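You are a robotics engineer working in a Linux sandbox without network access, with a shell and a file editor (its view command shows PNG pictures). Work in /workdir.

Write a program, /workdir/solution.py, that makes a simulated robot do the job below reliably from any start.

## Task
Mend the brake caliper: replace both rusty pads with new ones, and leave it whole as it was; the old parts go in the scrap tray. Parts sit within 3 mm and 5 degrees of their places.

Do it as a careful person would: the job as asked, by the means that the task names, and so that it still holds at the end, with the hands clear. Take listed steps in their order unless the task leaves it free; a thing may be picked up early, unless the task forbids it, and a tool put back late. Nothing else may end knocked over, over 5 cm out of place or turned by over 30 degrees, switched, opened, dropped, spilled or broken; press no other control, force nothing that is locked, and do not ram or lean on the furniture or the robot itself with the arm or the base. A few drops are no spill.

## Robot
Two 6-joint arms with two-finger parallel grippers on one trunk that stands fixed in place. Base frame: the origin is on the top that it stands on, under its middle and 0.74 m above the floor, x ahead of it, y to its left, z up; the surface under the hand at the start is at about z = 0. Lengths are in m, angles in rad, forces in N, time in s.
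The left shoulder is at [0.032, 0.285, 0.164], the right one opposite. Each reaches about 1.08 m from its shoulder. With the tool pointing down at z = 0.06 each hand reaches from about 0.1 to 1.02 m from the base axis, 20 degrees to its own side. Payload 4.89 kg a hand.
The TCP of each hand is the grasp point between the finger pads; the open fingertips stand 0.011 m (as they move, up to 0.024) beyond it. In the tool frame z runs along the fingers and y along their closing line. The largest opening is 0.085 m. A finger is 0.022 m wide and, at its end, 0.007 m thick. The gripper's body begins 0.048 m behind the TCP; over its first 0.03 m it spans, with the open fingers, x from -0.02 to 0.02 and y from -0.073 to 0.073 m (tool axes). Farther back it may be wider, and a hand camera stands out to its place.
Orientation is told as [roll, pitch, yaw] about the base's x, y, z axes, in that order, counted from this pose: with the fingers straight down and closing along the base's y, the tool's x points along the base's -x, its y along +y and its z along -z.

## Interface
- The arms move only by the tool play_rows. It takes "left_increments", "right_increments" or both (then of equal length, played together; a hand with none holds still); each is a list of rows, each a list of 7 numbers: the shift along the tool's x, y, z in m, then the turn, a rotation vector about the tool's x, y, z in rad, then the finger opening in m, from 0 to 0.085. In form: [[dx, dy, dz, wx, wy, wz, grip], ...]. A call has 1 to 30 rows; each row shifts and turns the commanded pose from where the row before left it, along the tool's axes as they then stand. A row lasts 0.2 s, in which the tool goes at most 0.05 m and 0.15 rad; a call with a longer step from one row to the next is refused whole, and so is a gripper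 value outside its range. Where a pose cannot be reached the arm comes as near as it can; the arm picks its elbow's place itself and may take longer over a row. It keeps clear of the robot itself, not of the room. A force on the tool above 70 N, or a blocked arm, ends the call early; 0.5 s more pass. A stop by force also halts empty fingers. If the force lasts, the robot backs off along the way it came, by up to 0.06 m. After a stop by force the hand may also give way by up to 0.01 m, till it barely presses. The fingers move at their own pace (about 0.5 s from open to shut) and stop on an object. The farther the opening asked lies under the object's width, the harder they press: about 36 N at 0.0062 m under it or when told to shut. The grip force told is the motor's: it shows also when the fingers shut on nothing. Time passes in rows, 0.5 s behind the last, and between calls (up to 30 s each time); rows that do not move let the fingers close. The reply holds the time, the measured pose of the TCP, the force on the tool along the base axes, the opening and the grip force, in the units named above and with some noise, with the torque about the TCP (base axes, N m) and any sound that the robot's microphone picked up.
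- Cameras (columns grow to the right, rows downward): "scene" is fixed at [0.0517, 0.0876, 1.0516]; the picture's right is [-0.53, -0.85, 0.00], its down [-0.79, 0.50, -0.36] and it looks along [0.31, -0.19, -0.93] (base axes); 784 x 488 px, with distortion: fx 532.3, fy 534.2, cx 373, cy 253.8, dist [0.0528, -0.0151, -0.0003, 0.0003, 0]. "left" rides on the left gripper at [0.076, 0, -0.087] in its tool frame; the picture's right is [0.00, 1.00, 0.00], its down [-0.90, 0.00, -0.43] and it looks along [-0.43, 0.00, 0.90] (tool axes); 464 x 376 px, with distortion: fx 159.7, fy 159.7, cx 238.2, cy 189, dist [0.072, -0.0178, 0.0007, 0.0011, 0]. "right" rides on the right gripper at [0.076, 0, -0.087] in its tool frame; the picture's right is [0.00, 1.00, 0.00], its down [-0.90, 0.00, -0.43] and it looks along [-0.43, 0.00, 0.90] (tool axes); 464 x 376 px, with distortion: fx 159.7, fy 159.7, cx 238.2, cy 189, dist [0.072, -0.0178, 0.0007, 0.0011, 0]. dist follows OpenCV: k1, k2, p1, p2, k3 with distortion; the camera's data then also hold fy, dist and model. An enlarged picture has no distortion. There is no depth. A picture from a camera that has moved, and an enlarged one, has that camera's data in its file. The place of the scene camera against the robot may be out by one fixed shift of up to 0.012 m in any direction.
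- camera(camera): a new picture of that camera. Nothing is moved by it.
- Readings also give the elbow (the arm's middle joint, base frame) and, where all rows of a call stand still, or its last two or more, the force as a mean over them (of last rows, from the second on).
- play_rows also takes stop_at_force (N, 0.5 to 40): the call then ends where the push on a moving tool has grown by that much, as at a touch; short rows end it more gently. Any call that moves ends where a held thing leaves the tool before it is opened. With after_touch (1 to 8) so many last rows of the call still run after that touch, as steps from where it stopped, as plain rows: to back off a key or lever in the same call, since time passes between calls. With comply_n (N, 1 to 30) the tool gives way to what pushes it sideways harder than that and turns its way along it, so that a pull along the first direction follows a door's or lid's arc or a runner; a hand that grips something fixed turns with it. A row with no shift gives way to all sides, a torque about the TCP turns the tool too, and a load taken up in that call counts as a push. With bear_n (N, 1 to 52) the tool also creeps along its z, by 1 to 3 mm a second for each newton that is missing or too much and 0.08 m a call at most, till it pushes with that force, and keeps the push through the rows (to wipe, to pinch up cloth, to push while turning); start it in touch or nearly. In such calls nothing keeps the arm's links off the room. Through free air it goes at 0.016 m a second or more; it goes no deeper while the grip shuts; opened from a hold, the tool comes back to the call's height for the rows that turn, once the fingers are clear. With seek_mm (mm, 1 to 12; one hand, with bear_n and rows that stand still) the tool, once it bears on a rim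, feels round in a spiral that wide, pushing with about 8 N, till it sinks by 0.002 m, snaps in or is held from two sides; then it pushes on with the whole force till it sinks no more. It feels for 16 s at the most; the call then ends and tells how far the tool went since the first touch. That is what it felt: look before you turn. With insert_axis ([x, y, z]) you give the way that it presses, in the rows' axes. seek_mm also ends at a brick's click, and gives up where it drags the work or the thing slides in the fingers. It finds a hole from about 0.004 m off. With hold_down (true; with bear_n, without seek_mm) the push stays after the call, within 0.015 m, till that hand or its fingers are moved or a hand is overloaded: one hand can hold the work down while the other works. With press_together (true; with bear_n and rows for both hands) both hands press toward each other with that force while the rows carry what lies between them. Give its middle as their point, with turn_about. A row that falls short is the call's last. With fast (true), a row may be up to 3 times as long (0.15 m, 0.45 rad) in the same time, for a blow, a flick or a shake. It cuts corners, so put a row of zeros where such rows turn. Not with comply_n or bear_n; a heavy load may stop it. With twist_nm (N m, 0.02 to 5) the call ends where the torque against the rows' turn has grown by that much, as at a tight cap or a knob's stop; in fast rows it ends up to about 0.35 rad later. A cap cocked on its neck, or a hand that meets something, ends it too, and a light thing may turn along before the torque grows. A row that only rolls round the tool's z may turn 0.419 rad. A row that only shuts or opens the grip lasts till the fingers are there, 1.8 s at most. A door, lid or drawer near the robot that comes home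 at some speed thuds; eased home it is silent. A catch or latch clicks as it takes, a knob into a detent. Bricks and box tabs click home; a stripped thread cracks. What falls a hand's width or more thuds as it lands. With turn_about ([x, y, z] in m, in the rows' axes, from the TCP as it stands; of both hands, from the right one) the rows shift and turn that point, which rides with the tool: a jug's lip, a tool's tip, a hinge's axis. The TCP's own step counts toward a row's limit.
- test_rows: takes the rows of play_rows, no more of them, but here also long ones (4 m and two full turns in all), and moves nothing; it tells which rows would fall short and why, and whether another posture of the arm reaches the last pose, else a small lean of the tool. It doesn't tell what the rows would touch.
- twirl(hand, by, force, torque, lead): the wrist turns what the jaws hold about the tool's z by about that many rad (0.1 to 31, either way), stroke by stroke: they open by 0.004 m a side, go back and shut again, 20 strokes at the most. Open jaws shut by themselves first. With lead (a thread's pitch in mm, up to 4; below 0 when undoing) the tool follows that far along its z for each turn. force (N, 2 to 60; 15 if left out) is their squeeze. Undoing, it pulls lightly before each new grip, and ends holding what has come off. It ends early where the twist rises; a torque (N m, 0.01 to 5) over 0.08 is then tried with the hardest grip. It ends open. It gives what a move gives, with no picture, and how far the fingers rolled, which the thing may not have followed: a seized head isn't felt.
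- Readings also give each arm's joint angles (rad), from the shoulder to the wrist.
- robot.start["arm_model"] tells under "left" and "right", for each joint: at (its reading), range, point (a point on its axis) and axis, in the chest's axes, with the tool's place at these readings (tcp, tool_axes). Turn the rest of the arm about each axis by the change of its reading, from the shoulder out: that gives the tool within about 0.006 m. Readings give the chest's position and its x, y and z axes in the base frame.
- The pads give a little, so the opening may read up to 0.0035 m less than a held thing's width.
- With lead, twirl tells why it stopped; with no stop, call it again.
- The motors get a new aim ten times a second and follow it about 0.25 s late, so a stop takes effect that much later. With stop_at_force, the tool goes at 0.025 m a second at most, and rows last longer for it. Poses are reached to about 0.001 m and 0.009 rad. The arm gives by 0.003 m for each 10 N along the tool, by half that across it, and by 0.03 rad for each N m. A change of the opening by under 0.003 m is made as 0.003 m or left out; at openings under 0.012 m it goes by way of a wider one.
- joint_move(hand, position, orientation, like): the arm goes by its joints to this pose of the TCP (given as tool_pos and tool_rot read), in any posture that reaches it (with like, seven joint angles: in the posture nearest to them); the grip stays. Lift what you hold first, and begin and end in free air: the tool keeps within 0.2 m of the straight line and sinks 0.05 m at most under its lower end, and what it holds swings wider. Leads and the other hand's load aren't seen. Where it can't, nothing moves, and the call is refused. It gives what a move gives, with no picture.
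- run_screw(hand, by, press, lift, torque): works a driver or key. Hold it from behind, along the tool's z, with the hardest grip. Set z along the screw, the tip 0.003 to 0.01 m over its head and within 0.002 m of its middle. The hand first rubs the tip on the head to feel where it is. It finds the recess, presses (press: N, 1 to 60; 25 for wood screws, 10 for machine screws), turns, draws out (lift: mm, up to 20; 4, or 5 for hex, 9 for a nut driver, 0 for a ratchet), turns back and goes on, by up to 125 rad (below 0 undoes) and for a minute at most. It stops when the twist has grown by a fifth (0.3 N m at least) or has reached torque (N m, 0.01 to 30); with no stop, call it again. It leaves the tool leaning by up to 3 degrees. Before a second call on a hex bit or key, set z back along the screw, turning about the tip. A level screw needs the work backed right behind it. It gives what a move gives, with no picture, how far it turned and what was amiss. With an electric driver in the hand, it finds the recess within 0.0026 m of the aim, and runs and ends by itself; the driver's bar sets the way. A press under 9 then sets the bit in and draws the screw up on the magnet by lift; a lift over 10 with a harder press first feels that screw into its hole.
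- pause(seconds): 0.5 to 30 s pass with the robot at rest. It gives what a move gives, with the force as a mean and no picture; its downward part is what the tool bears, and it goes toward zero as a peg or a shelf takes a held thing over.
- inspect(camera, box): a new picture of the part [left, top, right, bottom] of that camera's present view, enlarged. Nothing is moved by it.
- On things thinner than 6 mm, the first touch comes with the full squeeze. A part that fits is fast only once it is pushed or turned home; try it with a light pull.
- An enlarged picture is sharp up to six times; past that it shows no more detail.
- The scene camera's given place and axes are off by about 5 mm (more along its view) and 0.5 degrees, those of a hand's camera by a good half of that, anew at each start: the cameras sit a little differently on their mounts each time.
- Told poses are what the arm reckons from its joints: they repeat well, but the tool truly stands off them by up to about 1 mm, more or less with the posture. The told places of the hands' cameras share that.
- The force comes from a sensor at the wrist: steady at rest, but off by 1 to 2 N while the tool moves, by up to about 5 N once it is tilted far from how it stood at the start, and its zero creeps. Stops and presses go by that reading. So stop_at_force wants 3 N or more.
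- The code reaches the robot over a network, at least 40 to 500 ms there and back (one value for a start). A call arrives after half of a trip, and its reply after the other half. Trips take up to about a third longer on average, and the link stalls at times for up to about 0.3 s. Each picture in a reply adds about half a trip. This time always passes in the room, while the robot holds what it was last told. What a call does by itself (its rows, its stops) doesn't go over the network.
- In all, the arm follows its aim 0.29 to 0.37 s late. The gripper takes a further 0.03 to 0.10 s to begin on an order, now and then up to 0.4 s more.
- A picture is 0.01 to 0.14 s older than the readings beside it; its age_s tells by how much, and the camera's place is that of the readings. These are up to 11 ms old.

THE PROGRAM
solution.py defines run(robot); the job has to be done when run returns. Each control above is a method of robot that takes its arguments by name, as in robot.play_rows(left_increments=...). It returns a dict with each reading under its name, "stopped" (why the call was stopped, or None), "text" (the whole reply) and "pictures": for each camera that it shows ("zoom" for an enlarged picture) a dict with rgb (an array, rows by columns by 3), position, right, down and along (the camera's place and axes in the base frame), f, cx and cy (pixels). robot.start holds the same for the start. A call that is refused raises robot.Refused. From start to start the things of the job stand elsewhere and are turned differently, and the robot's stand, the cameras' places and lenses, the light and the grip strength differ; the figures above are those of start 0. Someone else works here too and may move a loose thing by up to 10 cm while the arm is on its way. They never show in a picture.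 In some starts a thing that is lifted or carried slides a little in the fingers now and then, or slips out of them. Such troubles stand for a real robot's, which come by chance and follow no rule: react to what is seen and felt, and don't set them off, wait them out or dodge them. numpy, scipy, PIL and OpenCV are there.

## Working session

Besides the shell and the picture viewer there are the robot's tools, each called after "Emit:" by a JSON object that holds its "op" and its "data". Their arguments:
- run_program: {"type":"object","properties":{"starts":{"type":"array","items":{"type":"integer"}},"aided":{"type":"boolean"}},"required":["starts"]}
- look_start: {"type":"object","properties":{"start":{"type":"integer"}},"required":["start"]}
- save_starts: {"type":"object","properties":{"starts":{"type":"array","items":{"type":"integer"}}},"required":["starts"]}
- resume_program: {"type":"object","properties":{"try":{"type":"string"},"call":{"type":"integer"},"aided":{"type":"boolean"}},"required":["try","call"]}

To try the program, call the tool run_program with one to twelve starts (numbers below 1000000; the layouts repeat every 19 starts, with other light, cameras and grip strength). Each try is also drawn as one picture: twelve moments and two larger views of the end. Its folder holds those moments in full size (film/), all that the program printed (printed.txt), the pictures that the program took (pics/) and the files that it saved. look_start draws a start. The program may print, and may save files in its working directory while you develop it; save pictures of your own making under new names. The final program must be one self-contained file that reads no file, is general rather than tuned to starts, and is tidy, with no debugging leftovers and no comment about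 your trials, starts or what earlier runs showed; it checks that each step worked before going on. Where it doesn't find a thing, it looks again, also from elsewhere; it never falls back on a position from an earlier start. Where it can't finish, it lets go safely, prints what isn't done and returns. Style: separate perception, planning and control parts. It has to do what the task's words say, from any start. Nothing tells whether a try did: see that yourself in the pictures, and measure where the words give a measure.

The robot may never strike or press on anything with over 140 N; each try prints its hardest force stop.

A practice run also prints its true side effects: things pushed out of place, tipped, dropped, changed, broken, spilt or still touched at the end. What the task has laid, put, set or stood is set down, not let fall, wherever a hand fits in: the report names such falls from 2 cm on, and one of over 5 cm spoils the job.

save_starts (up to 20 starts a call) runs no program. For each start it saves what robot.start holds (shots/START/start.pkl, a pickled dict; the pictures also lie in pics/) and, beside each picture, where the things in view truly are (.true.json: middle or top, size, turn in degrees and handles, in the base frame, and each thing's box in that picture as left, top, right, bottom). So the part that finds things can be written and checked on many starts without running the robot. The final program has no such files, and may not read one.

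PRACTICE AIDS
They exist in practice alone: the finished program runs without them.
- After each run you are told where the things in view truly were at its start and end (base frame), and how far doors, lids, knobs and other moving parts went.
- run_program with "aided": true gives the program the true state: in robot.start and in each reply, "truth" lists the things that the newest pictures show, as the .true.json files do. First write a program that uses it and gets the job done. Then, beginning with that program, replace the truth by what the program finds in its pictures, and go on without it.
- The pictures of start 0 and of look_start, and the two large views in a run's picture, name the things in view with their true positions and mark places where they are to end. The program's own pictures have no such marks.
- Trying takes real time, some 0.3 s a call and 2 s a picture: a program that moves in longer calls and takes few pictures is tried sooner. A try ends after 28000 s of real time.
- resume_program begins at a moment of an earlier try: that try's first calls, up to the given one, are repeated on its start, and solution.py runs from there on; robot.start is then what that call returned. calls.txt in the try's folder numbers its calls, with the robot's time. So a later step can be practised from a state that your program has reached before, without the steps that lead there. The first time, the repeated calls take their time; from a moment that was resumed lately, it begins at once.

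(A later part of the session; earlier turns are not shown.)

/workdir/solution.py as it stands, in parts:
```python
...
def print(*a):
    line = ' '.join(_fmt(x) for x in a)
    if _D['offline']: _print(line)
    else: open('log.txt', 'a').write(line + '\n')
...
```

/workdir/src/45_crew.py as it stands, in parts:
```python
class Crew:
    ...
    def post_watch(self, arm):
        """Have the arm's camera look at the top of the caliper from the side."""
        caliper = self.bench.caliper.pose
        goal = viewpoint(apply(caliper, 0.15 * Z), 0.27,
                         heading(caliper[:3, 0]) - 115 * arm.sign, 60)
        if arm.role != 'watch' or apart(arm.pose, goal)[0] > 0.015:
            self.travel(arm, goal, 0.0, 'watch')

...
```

```bash
cd /workdir && sed -i 's/0.15 \* Z), 0.27,/0.15 * Z), 0.31,/' src/45_crew.py && cat src/10_geometry.py src/15_shapes.py
```

```text
"""Replace the two pads of a brake caliper.

One hand holds the caliper down while the other draws the retaining pins back till they
clear the pads.  The anti-rattle plate waits on the bench, the rusty pads are laid in the
scrap tray, and the new pads, the plate and the pins go in as the leaflet shows.

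Every step begins and ends with a look, and the next step follows from what was seen.  So a
thing that has slipped or has been moved is found again, and its step is done again.

The parts of the file: geometry, perception, planning, control, and the job itself.
"""
import collections
import contextlib
import functools
import itertools

import cv2
import numpy as np
from scipy.spatial import ConvexHull
from scipy.spatial.transform import Rotation

# ==========================================================================================
# Geometry: poses (4 x 4 matrices, metres, degrees) and the shapes of the things
# ==========================================================================================

MM = 1e-3
X, Y, Z = np.eye(3)


def turn(axis, degrees):
    return Rotation.from_rotvec(np.asarray(axis, float) * np.radians(degrees)).as_matrix()


def pose(position=(0, 0, 0), rotation=None):
    result = np.eye(4)
    result[:3, 3] = position
    if rotation is not None:
        result[:3, :3] = rotation
    return result


def inverse(frame):
    return pose(-frame[:3, :3].T @ frame[:3, 3], frame[:3, :3].T)


def apply(frame, points):
    return np.asarray(points) @ frame[:3, :3].T + frame[:3, 3]


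def shifted(frame, offset):
    """The frame moved along the base's axes."""
    return pose(offset) @ frame


def nudge(step):
    """The pose for a shift and a rotation vector, given as six numbers."""
    return pose(step[:3], Rotation.from_rotvec(step[3:]).as_matrix())


def rotvec(rotation):
    return Rotation.from_matrix(rotation).as_rotvec()


def unit(vector):
    return vector / max(np.linalg.norm(vector), 1e-12)


def angle(a, b):
    """The angle between two directions."""
    return np.degrees(np.arccos(np.clip(unit(a) @ unit(b), -1, 1)))


def heading(vector):
    return np.degrees(np.arctan2(vector[1], vector[0]))


def apart(a, b):
    """The distance and the turn between two poses."""
    return (np.linalg.norm(a[:3, 3] - b[:3, 3]),
            np.degrees(np.linalg.norm(rotvec(a[:3, :3].T @ b[:3, :3]))))


# A convex piece of one colour.  Its outline is made of points, its bulk of planes.
Solid = collections.namedtuple('Solid', 'colour points planes')


def hull(colour, points, bulk=None):
    """The solid round the points (mm)."""
    planes = ConvexHull(np.asarray(points if bulk is None else bulk, float) * MM).equations
    return Solid(colour, np.asarray(points, float) * MM, np.unique(planes.round(7), axis=0))


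def box(colour, xs, ys, zs, fillet=0.0):
    """A block between the given limits (mm), with rounded edges."""
    limits = np.sort(np.array([xs, ys, zs], float))
    corners = np.array(list(itertools.product(*limits)))
    if not fillet:
        return hull(colour, corners)
    outward = np.sign(corners - limits.mean(1))
    ways = np.array([unit(np.array(way, float)) * (1 + 0.03 * (sum(way) > 1))
                     for way in itertools.product((0, 1), repeat=3) if any(way)])
    points = corners[:, None] + fillet * outward[:, None] * (ways - 1)
    return hull(colour, points.reshape(-1, 3), corners)


def turned(colour, axis, centre, profile, sides=16):
    """A round piece along an axis (0, 1 or 2); profile lists (place on the axis, radius)."""
    phi = np.arange(sides) * 2 * np.pi / sides
    ring = np.c_[np.cos(phi), np.sin(phi)] * 1.01
    return hull(colour, np.vstack([np.insert(centre + radius * ring, axis, at, axis=1)
                                   for at, radius in profile]))


class Shape:
    """A rigid set of solids.  paint is the colour by which the cameras know it."""

    def __init__(self, name, paint, solids):
        self.name, self.paint, self.solids = name, paint, solids
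        self.points = np.vstack([solid.points for solid in solids])
        self.planes = np.vstack([solid.planes for solid in solids]).astype(np.float32)
        self.first_plane = np.cumsum([0] + [len(solid.planes) for solid in solids[:-1]])
        self.colours = np.array([solid.colour for solid in solids])
        self.middle = (self.points.min(0) + self.points.max(0)) / 2
        self.radius = np.linalg.norm(self.points - self.middle, axis=1).max()

    def skin(self):
        """Points all over the surface, closer together on small solids."""
        patches = []
        for solid in self.solids:
            size = np.ptp(solid.points, axis=0).max()
            spacing = np.clip(size / 12, 3 * MM, 10 * MM)
            count = int(1.5 * size / spacing) + 1
            shares = np.array([(i, j, count - i - j) for i in range(count + 1)
                               for j in range(count + 1 - i)]) / count
            points = (shares @ solid.points[ConvexHull(solid.points).simplices]).reshape(-1, 3)
            kept = np.unique((points / spacing).round(), axis=0, return_index=True)[1]
            patches += [solid.points, points[kept]]
        return np.vstack(patches)


class Thing:
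    """A shape at a place.  The place of a thing that rests on a support is counted from that."""

    def __init__(self, shape, place, support=None):
        self.shape, self.place, self.support = shape, place, support

    def at(self, place):
        return Thing(self.shape, place)

    @property
    def pose(self):
        return self.place if self.support is None else self.support.pose @ self.place

    @property
    def centre(self):
        return apply(self.pose, self.shape.middle)

    @property
    def foot(self):
        """The height of the lowest point."""
        return apply(self.pose, self.shape.points)[:, 2].min()

    def hits(self, origin, rays, margin=0.0):
        """How far along each ray each solid begins (rays x solids); inf for a miss."""
        planes, first = self.shape.planes, self.shape.first_plane
        offset = planes[:, :3] @ apply(inverse(self.pose), origin) + planes[:, 3] - margin
        slope = planes[:, :3] @ (rays @ self.pose[:3, :3]).T.astype(np.float32)
        slope[slope == 0] = 1e-12
        reach = -offset.astype(np.float32)[:, None] / slope
        enter = np.maximum.reduceat(np.where(slope < 0, reach, -np.inf), first)
        leave = np.minimum.reduceat(np.where(slope > 0, reach, np.inf), first)
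        return np.where((enter < leave) & (enter > 0), enter, np.inf).T

    def distance(self, points):
        """About how far each point is from the thing; below zero inside it."""
        local = apply(inverse(self.pose), points).astype(np.float32)
        beyond = self.shape.planes[:, :3] @ local.T + self.shape.planes[:, 3:]
        return np.maximum.reduceat(beyond, self.shape.first_plane).min(0)


def together(support, riders):
    """One thing made of a support and what rests on it, whose colour is left open."""
    solids = [Solid('any', apply(rider.place, solid.points), solid.planes @ inverse(rider.place))
              for rider in riders for solid in rider.shape.solids]
    shape = support.shape
    return Thing(Shape(shape.name, shape.paint, shape.solids + solids), support.pose)


def grounded(shape, place, height):
    """The place raised or lowered till the shape's lowest point is at that height."""
    return shifted(place, (height - Thing(shape, place).foot) * Z)


def gap(points, obstacles):
    """The least distance from the points to the bench or an obstacle."""
    least = points[:, 2].min()
    for thing in obstacles:
        near = np.linalg.norm(points - thing.centre, axis=1) < thing.shape.radius + max(least, 0)
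        if near.any():
            least = min(least, thing.distance(points[near]).min())
    return least


def caliper_solids():
    """x runs along the pins, away from their heads; the origin is on the bench."""
    solids = [box('wood', (-75, 75), (-100, 100), (0, 14), 1.5),
              turned('brass', 2, (42, -59), [(112, 5.5), (118, 5.5), (129, 2.5)], 8)]
    for side in (-1, 1):
        solids += [box('red', (28 * side, 56 * side), (-72.2, 72.2), (39, 112.6), 5.5),
                   box('red', (-28, 28), (39.3 * side, 72.3 * side), (100, 112), 1.5),
                   box('red', (-15.5, 15.5), (53.5 * side, 59.5 * side), (112, 115)),
                   box('red', (12.8 * side, 28 * side), (-39.3, 39.3), (40, 50)),
                   turned('red', 0, (26 * side, 119), [(-44, 7.7), (-28.3, 7.7)]),
                   turned('red', 0, (26 * side, 119), [(28.3, 9.1), (49, 9.1)])]
        for end in (-1, 1):
            solids += [
                box('red', (12.8 * side, 28 * side), (39.3 * end, 72 * end), (40, 100), 1.5),
                box('steel', (12 * side, 21 * side), (34 * end, 39 * end), (50, 104)),
                box('wood', (30 * side, 52 * side), (46 * end, 66 * end), (14, 40)),
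                turned('red', 0, (21 * end, 76.5), [(56 * side, 16), (62 * side, 15)], 12),
                turned('iron', 0, (56 * end, 98), [(56 * side, 5.5), (62 * side, 5.5)], 6)]
    return solids


def pad_solids(colour, lining):
    """x points to the lining, z to the tab; the origin is amid the back plate's foot."""
    return [box(colour, (-2.5, 2.5), (-38, 38), (0, 61.5), 0.8),
            box(colour, (-2.5, 2.5), (-35, 35), (61, 78), 0.8),
            box(colour, (-2.5, 2.5), (-14, 14), (77.5, 92), 1.0),
            box('lining', (2.5, 2.5 + lining), (-32.6, 32.6), (3, 51.3), 0.8)]


def tray_solids():
    """y runs along its length; the origin is on the bench."""
    solids = [box('black', (-80, 80), (-100, 100), (0, 4))]
    for side in (-1, 1):
        solids += [box('black', (78 * side, 82.5 * side), (-98, 98), (0, 28)),
                   box('black', (-78, 78), (98 * side, 102.5 * side), (0, 28))]
    return solids


CALIPER = Shape('caliper', 'red', caliper_solids())
RUSTY_PAD = Shape('rusty pad', 'rust', pad_solids('rust', 3))
NEW_PAD = Shape('new pad', 'blue', pad_solids('blue', 11))
TRAY = Shape('scrap tray', 'black', tray_solids())
PIN = Shape('pin', 'brass', [
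    turned('brass', 0, (0, 0), [(-7.5, 5.2), (-6.7, 6), (6.7, 6), (7.5, 5.2)]),
    turned('brass', 0, (0, 0), [(7.5, 3), (90.5, 3), (96.5, 1.2)])])
PLATE = Shape('anti-rattle plate', 'steel', [
    box('steel', (-19.5, 19.5), (-52, 52), (0, 2)),
    box('steel', (-10, 10), (-10, 10), (2, 22), 2.5)])
STAND = Shape('pad stand', 'wood', [
    box('wood', (-48, 48), (-52, 52), (0, 7)), box('wood', (-22, 22), (-52, 52), (7, 34)),
    box('wood', (-48, -41), (-52, 52), (7, 34)), box('wood', (41, 48), (-52, 52), (7, 34))])

# Room that is not for the hands: the robot's mast and shoulders, and what stands behind the work.
TRUNK = Shape('trunk', None, [
    turned('any', 2, (0, 0), [(0, 68), (130, 68)], 8),
    turned('any', 2, (0, 0), [(0, 42), (900, 42)], 8),
    box('any', (-40, 108), (250, 500), (0, 230)), box('any', (-40, 108), (-250, -500), (0, 230))])
BACKDROP = Shape('backdrop', None, [hull('paper', [
    (x, y, z) for y in (-500, 500) for x, z in ((100, 0), (175, 275), (400, 275), (400, 0))])])

# Where the parts belong, in the frame of the caliper or of the stand.
PIN_SEATS = [pose(np.array([-51, 26 * side, 119]) * MM) for side in (-1, 1)]
PLATE_SEATS = [pose(112 * MM * Z, turn(Z, yaw)) for yaw in (0, 180)]
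PAD_SEATS = [pose(rotation=turn(Z, yaw)) @ pose(np.array([-24.5, 0, 50]) * MM)
             for yaw in (0, 180)]
STAND_SLOTS = [pose(rotation=turn(Z, yaw)) @ pose(np.array([-37, 0, 7.5]) * MM, turn(Y, 3))
               for yaw in (0, 180)]
SEATS = {PIN: PIN_SEATS, PLATE: PLATE_SEATS, NEW_PAD: PAD_SEATS, RUSTY_PAD: PAD_SEATS}
BOSS = pose(12 * MM * X)   # from a pin's seat to where it tips in its front boss
PIN_DRAWN = 76 * MM      # standing out so far, a pin is still held by its boss
PIN_CLEAR = 73.8 * MM    # so far, its tip has left the pads
PIN_GUIDED = 31 * MM     # so far, its tip is close before the far pad
PIN_NECK = 28 * MM       # so far, the fingers fit between its head and the boss
PIN_THREADED = 12 * MM   # and so far, its tip is in the far boss
TRAY_FLOOR = 4 * MM

# The camera on a hand, in the tool's frame.
CAMERA = pose((0.076, 0, -0.087), turn(Y, -25.45) @ turn(Z, 90))


def fingertip(opening):
    """How far the fingertips stand beyond the TCP."""
    return 0.0238 - 0.0128 * ((opening - 0.01) / 0.075) ** 2


@functools.lru_cache(maxsize=None)
def hand_shape(opening_mm):
    half, tip = opening_mm / 2, fingertip(opening_mm * MM) / MM
    finger = [(half, tip), (half + 9, tip), (half + 13, tip - 40), (half, tip - 40)]
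    links = [(half, tip - 38), (half + 28, tip - 44), (68, -66), (70, -92), (8, -85)]
    solids = [box('any', (-20, 20), (-42, 42), (-100, -48)),
              turned('any', 2, (0, 0), [(-280, 48), (-100, 40)], 10),
              box('any', (-58, 102), (-20, 20), (-128, -80))]
    for side, (profile, depth) in itertools.product((-1, 1), ((finger, 11), (links, 19))):
        solids.append(hull('any', [(x, y * side, z) for x in (-depth, depth)
                                     for y, z in profile]))
    return Shape('hand', None, solids)


def hand(opening, tool=np.eye(4)):
    return Thing(hand_shape(round(opening / MM)), tool)
```

```bash
cd /workdir && cat src/20_vision.py src/25_search.py
```

```text
# ==========================================================================================
# Perception: pictures, colours, and fitting the shapes to them
# ==========================================================================================

# Hue range and least saturation of the paints, with the bench taken as grey.
HUES = {'red': (-16, 8, 0.36), 'rust': (8.5, 24, 0.26), 'wood': (24, 41, 0.25),
        'brass': (38, 85, 0.2), 'blue': (195, 240, 0.38)}
# The colours that may be taken for a paint.
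LOOKALIKES = {paint: (paint, 'any') for paint in HUES}
LOOKALIKES['steel'] = ('steel', 'any', 'black', 'iron', 'lining', 'blue')

# How far a fit may shift (m) and turn (rad) a thing, or a camera on its mount.
LEVEL = np.array([0.03, 0.03, 1e-5, 1e-5, 1e-5, 0.5])
UNTILTED = np.array([0.02, 0.02, 0.02, 1e-5, 1e-5, 0.3])
FREE = np.array([0.02, 0.02, 0.02, 0.3, 0.3, 0.3])
PINCHED = np.array([0.02, 1e-4, 0.02, 1e-4, 0.3, 1e-4])   # in the frame of the holding tool
HINGED = np.array([0.02, 2e-4, 2e-4, 1e-5, 0.1, 0.02])    # in the frame of a pin's boss
MOUNT_PLAY = np.array([0.002, 0.002, 0.003, 0.004, 0.004, 0.004])

LEAST_LIKENESS = 0.55


def bench_tint(rgb):
    """The colour of the bench in a picture that shows much of it, with green as 1."""
    hsv = cv2.cvtColor(rgb, cv2.COLOR_RGB2HSV)
    grey = rgb[(hsv[..., 1] < 95) & (hsv[..., 2] > 50) & (hsv[..., 2] < 210)].astype(float)
    return np.median(grey / grey[:, 1:2], axis=0) if len(grey) else np.ones(3)


def hue_layer(balanced, low, high, least):
    hue, saturation, value = cv2.split(cv2.cvtColor(balanced, cv2.COLOR_RGB2HSV))
    off = np.abs((hue - (low + high) / 2 + 180) % 360 - 180)
    return (np.clip(0.5 + ((high - low) / 2 - off) / 5, 0, 1)
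            * np.clip(0.5 + (saturation - least) / 0.14, 0, 1)
            * np.clip((saturation * value - 0.03) / 0.04, 0, 1))


def steel_layer(balanced):
    """Steel is a grey that is a little bluer than the bench."""
    red, green, blue = cv2.split(np.log(cv2.GaussianBlur(balanced, (0, 0), 1) + 0.03))
    blueness = blue - (red + green) / 2
    return (np.clip((blueness - 0.025) / 0.035, 0, 1) * np.clip((0.32 - blueness) / 0.1, 0, 1)
            * np.clip((0.2 - np.abs(red - green)) / 0.08, 0, 1))


class Lens:
    """What is learnt about one camera: its colour cast, and how it sits on its mount."""

    def __init__(self):
        self.tint = None
        self.mount = np.zeros(6)


class View:
    """One picture without distortion.  screens are the robot's parts that hide some of it, and
    strays are the paints of missing parts, which may hide anything."""

    def __init__(self, picture, lens, screens, strays):
        axes = np.array([picture['right'], picture['down'], picture['along']]).T
        self.told = pose(picture['position'], Rotation.from_matrix(axes).as_matrix())
        self.focal = picture['f']
        self.middle = np.array([picture['cx'], picture['cy']])
        self.rgb = np.asarray(picture['rgb'], np.uint8)
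        self.size = np.array(self.rgb.shape[1::-1])
        self.lens, self.screens, self.strays = lens, screens, strays
        if lens.tint is None:
            lens.tint = bench_tint(self.rgb)
        balanced = (self.rgb / (255 * lens.tint)).astype(np.float32)
        self.balanced = cv2.GaussianBlur(balanced, (0, 0), 0.7)
        self.layers = {}

    @property
    def pose(self):
        return self.told @ nudge(self.lens.mount)

    @property
    def eye(self):
        return self.pose[:3, 3]

    def project(self, points):
        local = apply(inverse(self.pose), points)
        return local[..., :2] / np.maximum(local[..., 2:], MM) * self.focal + self.middle

    def rays(self, pixels):
        """The directions of the pixels, each of depth 1."""
        flat = (np.atleast_2d(pixels) - self.middle) / self.focal
        return np.c_[flat, np.ones(len(flat))] @ self.pose[:3, :3].T

    def on_level(self, pixel, height):
        """Where the pixel lies if it shows something at that height."""
        ray = self.rays(pixel)[0]
        return self.eye + ray * (height - self.eye[2]) / min(ray[2], -MM)

    def scale(self, point):
        """Pixels to the metre at that point."""
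        return self.focal / max(apply(inverse(self.pose), point)[2], 0.02)

    def shows(self, pixels, border=0):
        return np.all((pixels >= border) & (pixels <= self.size - 1 - border), axis=-1)

    def layer(self, paint):
        """How surely (0 to 1) each pixel has the paint."""
        if paint not in self.layers:
            layer = (hue_layer(self.balanced, *HUES[paint]) if paint in HUES
                     else steel_layer(self.balanced))
            glint = np.ones((5, 5) if paint == 'brass' else (1, 1))
            self.layers[paint] = cv2.morphologyEx(layer, cv2.MORPH_CLOSE, glint)
        return self.layers[paint]


def sample(layer, pixels):
    """The layer's values at a table (rows x columns x 2) of pixels."""
    return cv2.remap(layer, pixels.astype(np.float32), None, cv2.INTER_LINEAR,
                     borderMode=cv2.BORDER_REPLICATE)


def lattice(xs, ys):
    return np.stack(np.meshgrid(xs, ys), axis=-1)


def first_hits(things, eye, rays, margin=0.0):
    """The depth and the colour of what each ray meets first."""
    depth, colour = np.full(len(rays), np.inf), np.full(len(rays), '', '<U8')
    ways = rays / np.linalg.norm(rays, axis=1, keepdims=True)
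    for thing in things:
        near = np.flatnonzero(np.linalg.norm(np.cross(ways, thing.centre - eye), axis=1)
                              < thing.shape.radius + 2 * margin)
        if len(near):
            hits = thing.hits(eye, rays[near], margin)
            nearer = hits.min(1) < depth[near]
            depth[near[nearer]] = hits.min(1)[nearer]
            colour[near[nearer]] = thing.shape.colours[hits.argmin(1)[nearer]]
    return depth, colour


def outline(thing, view, others, spacing):
    """Points of the thing where its paint should end in the view, and the outward directions."""
    eye, shape, frame = view.eye, thing.shape, thing.pose
    points, normals, owners = [], [], []
    for index, solid in enumerate(shape.solids):
        if solid.colour not in (shape.paint, 'lining'):
            continue
        corners = apply(frame, solid.points)
        pixels = view.project(corners)
        ring = cv2.convexHull(pixels.astype(np.float32), returnPoints=False)[:, 0]
        ends = np.roll(ring, -1)
        sides = pixels[ends] - pixels[ring]
        lengths = np.linalg.norm(sides, axis=1) + 1e-9
        run = np.r_[0, np.cumsum(lengths)]
        marks = np.arange(0.5, run[-1], max(spacing, run[-1] / 400))
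        side = np.searchsorted(run, marks) - 1
        share = ((marks - run[side]) / lengths[side])[:, None]
        points.append(corners[ring[side]] * (1 - share) + corners[ends[side]] * share)
        normals.append(sides[side, ::-1] * [1, -1] / lengths[side, None])
        owners.append(np.full(len(marks), index))
    points, normals, owners = np.vstack(points), np.vstack(normals), np.concatenate(owners)
    shown = view.shows(view.project(points), 3)
    points, normals, owners = points[shown], normals[shown], owners[shown]

    own = thing.hits(eye, points - eye, 0.5 * MM)
    own[np.arange(len(owners)), owners] = np.inf
    depth, behind = first_hits([*others, *view.screens], eye, points - eye, 0.3 * MM)
    behind = np.where(own.min(1) < depth, shape.colours[own.argmin(1)], behind)
    painted = shape.colours[owners] == shape.paint
    edge = (painted != (behind == shape.paint)) | (shape.paint == 'steel')
    keep = edge & (np.minimum(depth, own.min(1)) > 1)
    return points[keep], np.where(painted[:, None], normals, -normals)[keep]


def find_edges(view, paint, pixels, normals, reach):
    """How far along each direction the paint truly ends, and how plainly (0 to 1).  That is where
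    the picture changes most, close to where the paint gives out."""
    steps = np.arange(-reach - 3, reach + 4)

    def fall(layer):
        line = sample(layer, pixels[:, None] + steps[:, None] * normals[:, None])
        return (line[:, :-4] + line[:, 1:-3] - line[:, 3:-1] - line[:, 4:]) / 2

    change = np.linalg.norm(fall(view.balanced), axis=2)
    if paint in HUES:
        plain = cv2.dilate(fall(view.layer(paint)), np.ones((1, 5)))
    elif paint == 'steel':
        change = np.hypot(change, 0.1 * fall(view.layer(paint)))
        plain = change / (change + 0.12)
    else:
        plain = -fall(np.log(view.balanced.mean(2) + 0.05))
    before, here, after = change[:, :-2], change[:, 1:-1], change[:, 2:]
    plain = np.clip((plain[:, 1:-1] - 0.2) / 0.4, 0, 1) * (here >= before) * (here >= after)
    misses = steps[3:-3] + np.clip(
        0.5 * (after - before) / np.maximum(2 * here - before - after, 1e-6), -0.5, 0.5)
    best = (plain * here / (here + 0.12) * np.exp(-0.5 * (misses / reach) ** 2)).argmax(1)
    return misses[np.arange(len(best)), best], plain[np.arange(len(best)), best]


def edge_equations(thing, views, others, reach):
    """Misses of the outline (pixels), their weights, and how they change with the thing's
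    pose (about its centre, in base axes) and with the camera's mount."""
    parts = [(np.zeros(0), np.zeros(0), np.zeros((0, 6)), np.zeros((0, 6)))]
    for view in views:
        span = int(np.clip(reach * view.scale(thing.centre), 3, 40))
        points, normals = outline(thing, view, others, 4 + span / 4)
        if len(points):
            misses, plain = find_edges(view, thing.shape.paint, view.project(points), normals, span)
            local = apply(inverse(view.pose), points)
            slope = np.c_[normals, -np.sum(normals * local[:, :2], 1) / local[:, 2]]
            slope *= view.focal / local[:, 2:]
            in_base = slope @ view.pose[:3, :3].T
            parts.append((misses, plain, np.c_[in_base, np.cross(points - thing.centre, in_base)],
                          -np.c_[slope, np.cross(local, slope)]))
    return [np.concatenate(part) for part in zip(*parts)]


def robust_step(slopes, misses, weights, offset, spread):
    """The step that best closes the misses, while offset + step stays about within spread."""
    step = np.zeros(len(spread))
    for _ in range(4):
        left = misses - slopes @ step
        usual = max(1.5 * np.median(np.abs(left[weights > 0])), 0.8) if weights.any() else 1.0
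        trust = weights / (1 + (left / (2 * usual)) ** 2) / (3 * usual) ** 2
        step = np.linalg.solve(slopes.T @ (slopes * trust[:, None]) + np.diag(spread ** -2.0),
                               slopes.T @ (misses * trust) - offset / spread ** 2)
    return step


def moved(thing, step):
    """The thing after a shift and a turn about its centre."""
    return thing.at(pose(thing.centre) @ nudge(step) @ pose(-thing.centre) @ thing.pose)


def fit(thing, views, others, spread, reach=6 * MM, hinge=None):
    """The thing at the place nearby where its outline best suits the views.  The spread is counted
    in the frame of the hinge, or else from the thing's centre."""
    hinge = pose(thing.centre) if hinge is None else hinge
    offset, basis = np.zeros(6), np.kron(np.eye(2), hinge[:3, :3])
    basis[:3, 3:] = np.cross(hinge[:3, :3].T, thing.centre - hinge[:3, 3]).T
    for span in np.geomspace(reach, 0.8 * MM, 7):
        misses, weights, slopes, _ = edge_equations(thing, views, others, span)
        step = robust_step(slopes @ basis, misses, weights, offset, spread)
        thing, offset = moved(thing, basis @ step), offset + step
    return thing


def fit_with_mount(thing, views, others):
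    """Fit a thing that stands on the bench together with the mount of the views' camera."""
    lens = views[0].lens
    for span in np.geomspace(8 * MM, 1 * MM, 8):
        misses, weights, by_pose, by_mount = edge_equations(thing, views, others, span)
        step = robust_step(np.c_[by_pose, by_mount], misses, weights * 0.2,
                           np.r_[np.zeros(6), lens.mount], np.r_[LEVEL, MOUNT_PLAY])
        thing, lens.mount = moved(thing, step[:6]), lens.mount + step[6:]
    return thing


def align(view, landmark, others):
    """Correct the view's place so that it shows the landmark where that is known to be."""
    seen = fit(landmark, [view], others, MOUNT_PLAY, 4 * MM)
    view.told = landmark.pose @ inverse(seen.pose) @ view.told


def edge_share(thing, views, others):
    """The share of the thing's outline that lies on an edge in the views."""
    misses, weights, _, _ = edge_equations(thing, views, others, MM)
    return np.sum((weights > 0.3) & (np.abs(misses) < 2.0)) / max(len(misses), 30)


class Patch:
    """A coarse grid of pixels round a spot, to compare guesses with a view's paint quickly."""

    def __init__(self, view, shape, spot, radius, others):
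        side = np.linspace(-radius, radius, 96 if shape is PIN else 48)
        pixels = view.project(spot) + lattice(side, side) * view.scale(spot)
        self.eye, self.rays = view.eye, view.rays(pixels.reshape(-1, 2))
        self.cell = (side[1] - side[0]) * view.pose[:3, :2]
        shown = view.shows(pixels)
        for paint in set(view.strays) - {shape.paint}:
            shown &= sample(view.layer(paint), pixels) < 0.5
        depth, colour = (each.reshape(shown.shape) for each in
                         first_hits([*others, *view.screens], self.eye, self.rays, MM))
        self.depth = np.where(shown, depth + 2 * MM, 0)
        self.seen = sample(view.layer(shape.paint), pixels) * shown
        self.unexplained = self.seen * ~np.isin(colour, LOOKALIKES[shape.paint])

    def expected(self, thing):
        """Where the thing would show its paint, and the surroundings where it would not."""
        depth, colour = (each.reshape(self.depth.shape)
                         for each in first_hits([thing], self.eye, self.rays))
        painted = (colour == thing.shape.paint) & (depth < self.depth)
        near = cv2.dilate(np.uint8(depth < np.inf), np.ones((13, 13))) > 0
        return painted, near & ~painted & (colour != 'any')

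    def overlap(self, thing):
        """How many cells both the thing and the view paint, and how many either does."""
        painted, bare = self.expected(thing)
        return np.array([self.seen[painted].sum(), painted.sum() + self.unexplained[bare].sum()])

    def drift(self, thing):
        """The shift across the view that best brings the thing onto the unexplained paint."""
        painted, bare = self.expected(thing)
        reach = len(painted) // 3
        match = cv2.matchTemplate(np.pad(self.unexplained, reach),
                                  np.float32(painted - 0.2 * bare), cv2.TM_CCORR)
        _, peak, _, cell = cv2.minMaxLoc(cv2.GaussianBlur(match, (0, 0), 0.7))
        return self.cell @ (np.array(cell) - reach) * (peak > 1)


class Evidence:
    """What some views say about a thing of a shape near a spot."""

    def __init__(self, shape, views, others, spot, leeway):
        self.views, self.others = views, others
        self.patches = [Patch(view, shape, spot, shape.radius + leeway, others)
                        for view in views if shape.paint in LOOKALIKES]

    def overlap(self, thing):
        """How well (0 to 1) the thing at its place covers the paint, and keeps out of the bench."""
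        both, either = sum(patch.overlap(thing) for patch in self.patches)
        return both / (either + 5) * np.clip(1.1 + thing.foot / 0.03, 0, 1)

    def likeness(self, thing):
        """How well (0 to 1) the thing at its place explains paint and edges."""
        edges = edge_share(thing, self.views, self.others)
        return (2 * self.overlap(thing) + edges) / 3 if self.patches else edges

    def centred(self, thing, spread):
        """The thing shifted onto the paint that it is to explain."""
        stiffness, pull = np.diag((2 * MM / spread[:3]) ** 2), np.zeros(3)
        for patch in self.patches:
            way = unit(thing.centre - patch.eye)
            across = np.eye(3) - np.outer(way, way)
            stiffness, pull = stiffness + across, pull + across @ patch.drift(thing)
        return thing.at(shifted(thing.pose, np.linalg.solve(stiffness, pull)))

    def sifted(self, guesses):
        """Better guesses from rough ones: the likeliest are turned a little, again and again."""
        chance = np.random.default_rng(0)
        guesses = [self.centred(guess, FREE) for guess in guesses]
        for kept, jolt in ((30, 0.2), (16, 0.12), (8, 0.06)):
            guesses = sorted(guesses, key=self.overlap)[-kept:]
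            guesses += [self.centred(moved(guess, np.r_[0, 0, 0, chance.normal(0, jolt, 3)]), FREE)
                        for guess in guesses for _ in range(6)]
        return guesses

    def best(self, guesses, spread, hinge=None):
        """The best fit from the likeliest guesses, or None if it is no good."""
        if len(guesses) > 6:
            guesses = sorted(guesses, key=self.overlap)[-(3 + len(guesses) // 20):]
        fits = [fit(guess, self.views, self.others, spread, 6 * MM, hinge) for guess in guesses]
        found = fit(max(fits, key=self.likeness), self.views, self.others, spread, 3 * MM, hinge)
        return found if self.likeness(found) >= LEAST_LIKENESS else None


def unexplained_spots(shape, view, others):
    """The places where the view shows the shape's paint on no known thing, largest first."""
    pixels = lattice(*[np.arange(0, size, 2.0) for size in view.size])
    rays = view.rays(pixels.reshape(-1, 2))
    colour = first_hits([*others, *view.screens], view.eye, rays, 3 * MM)[1]
    known = np.isin(colour, LOOKALIKES[shape.paint]).reshape(pixels.shape[:2])
    mask = ((sample(view.layer(shape.paint), pixels) > 0.5) & ~known).astype(np.uint8)
    mask = cv2.morphologyEx(mask, cv2.MORPH_OPEN, np.ones((2, 2)))
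    count, labels = cv2.connectedComponents(cv2.dilate(mask, np.ones((7, 7))))
    spots = []
    for label in range(1, count):
        blob = pixels[(labels == label) & (mask > 0)]
        ray = view.rays(blob.mean(0))
        spot = view.on_level(blob.mean(0), 0)
        depth = first_hits(others, view.eye, ray, 0.01)[0][0]
        if np.isfinite(depth):
            spot = view.eye + depth * ray[0]
        size = 2 * np.sqrt(len(blob)) / view.scale(spot)
        if 0.2 < size / shape.radius < 2.5:
            spots.append((size, spot))
    return [spot for _, spot in sorted(spots, key=lambda pair: -pair[0])]


def rectangles(view, size, height, others, count):
    """The poses of the plainest level rectangles of that size (x, y) and height in the view."""
    cell = np.clip(min(size) / 26, 1.5 * MM, 4 * MM)
    side = np.arange(-0.25, 0.25, cell)
    cells = np.dstack([lattice(side, side), np.zeros((len(side), len(side)))])
    coarse = lattice(*[np.arange(0, length, 4.0) for length in view.size])
    rays = view.rays(coarse.reshape(-1, 2))
    depth = first_hits([*others, *view.screens], view.eye, rays, 3 * MM)[0]
    top = view.eye[2] + np.minimum(depth, 10) * rays[:, 2]
    free = np.float32(np.abs(np.maximum(top, 0) - height + 0.013) < 0.025)
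    free = free.reshape(coarse.shape[:2])
    half = np.round(np.array(size) / 2 / cell).astype(int)
    grey, found = np.log(view.balanced.mean(2) + 0.05), []
    for yaw in range(0, 180, 4):
        frame = pose(view.on_level(view.size / 2, height), turn(Z, yaw))
        pixels = view.project(apply(frame, cells))
        plan, valid = sample(grey, pixels), sample(free, pixels / 4) * view.shows(pixels, 2)
        score = (paired_lines(plan, valid, half[0], half[1])
                 * paired_lines(plan.T.copy(), valid.T, half[1], half[0]).T)
        for _ in range(count):
            row, column = np.unravel_index(score.argmax(), score.shape)
            found.append((score[row, column], frame @ pose(cells[row, column])))
            score[max(row - 4, 0):row + 5, max(column - 4, 0):column + 5] = 0
    distinct = []
    for _, frame in sorted(found, key=lambda pair: -pair[0]):
        if len(distinct) < count and all(apart(frame, other)[0] > 5 * cell for other in distinct):
            distinct.append(frame)
    return distinct


def paired_lines(plan, valid, half_gap, half_length):
    """How plainly straight edges run down the plan on both sides of each cell."""
    across = np.abs(cv2.blur(cv2.Sobel(plan, -1, 1, 0), (1, 7)))
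    along = cv2.blur(np.abs(cv2.Sobel(plan, -1, 0, 1)), (1, 7))
    edge = cv2.dilate(across / (across + 3 * along + 0.2), np.ones((1, 3))) * valid
    line = np.pad(cv2.blur(edge, (1, 2 * half_length)), ((0, 0), (half_gap, half_gap)))
    return (line[:, :-2 * half_gap] + 0.1) * (line[:, 2 * half_gap:] + 0.1)
```

View /workdir/runs/034_start313/film.png

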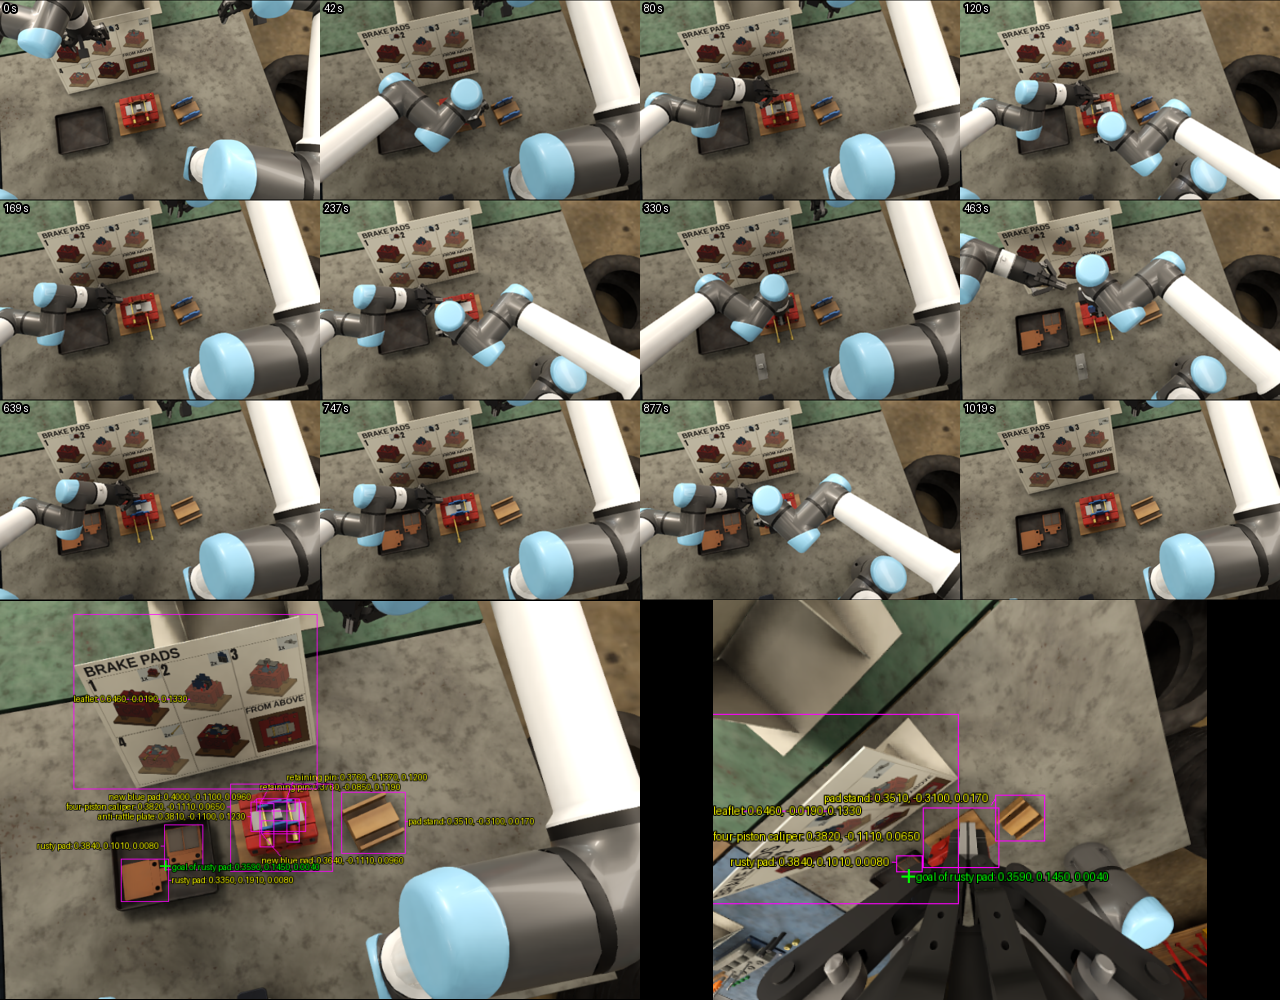

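```bash
cd /workdir && ./build.sh && awk 'length>100{print FILENAME":"FNR": "$0}' src/*.py; python - <<'E'
import ast,collections,re
s=open('solution.py').read(); t=ast.parse(s)
names=collections.Counter(re.findall(r'[A-Za-z_]\w*', s))
defs=set()
for n in ast.walk(t):
    if isinstance(n,(ast.FunctionDef,ast.ClassDef)): defs.add(n.name)
    if isinstance(n,ast.Name) and isinstance(n.ctx,ast.Store): defs.add(n.id)
    if isinstance(n,ast.Attribute) and isinstance(n.ctx,ast.Store): defs.add(n.attr)
print('once:',[d for d in defs if names[d]==1])
for f in ast.walk(t):
    if isinstance(f,ast.FunctionDef):
        loads={n.id for n in ast.walk(f) if isinstance(n,ast.Name) and isinstance(n.ctx,ast.Load)}
        st={n.id for n in ast.walk(f) if isinstance(n,ast.Name) and isinstance(n.ctx,ast.Store)}|{a.arg for a in f.args.args}
        u=st-loads-{'_','self'}
        if u: print(f.name,u)
print('nodoc:',[f.name for f in ast.walk(t) if isinstance(f,(ast.FunctionDef,ast.ClassDef)) and not ast.get_docstring(f) and f.end_lineno-f.lineno>4 and f.name!='__init__'])
E
python -m pyflakes --version; python -m pycodestyle --version; cat build.sh
```

```text
src/30_planning.py:46:         return max(thing.centre[0] for thing in self.supports + self.parts if not self.in_hand(thing))
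src/32_grasps.py:177:         turns = [(turn(Y, side * lean), turn(Y, side * 90)) for lean in (42, 90) for side in (1, -1)]
src/40_control.py:130:         for aside in [(0, 0), (1, 0), (-1, 0), (0, 1.6), (0, -1.6), (2, 0), (-2, 0), (0, 3), (0, -3)]:
src/50_lookout.py:106:             aside = sidestep(self.crew.skin(arm), tool, [*bench.obstacles(arm), helper.hand], arm.sign)
src/50_lookout.py:129:         """Find the part near its place.  A slight change in its tilt is put down to the pictures."""
once: []
nodoc: ['pose', 'hand_shape', 'hue_layer', 'run', 'recognise_support', 'recognise_part', 'direct_plans', 'relay_plans', 'look_over_caliper']
#!/bin/sh
# ./build.sh -> final file; ./build.sh dev [more files] -> with instrumentation
cd /workdir
cat src/*.py > solution.py
if [ "$1" = dev ]; then shift; cat dev/debug.py "$@" >> solution.py; fi
python -c "import solution"
python3.13: No module named pyflakes
python3.13: No module named pycodestyle
```

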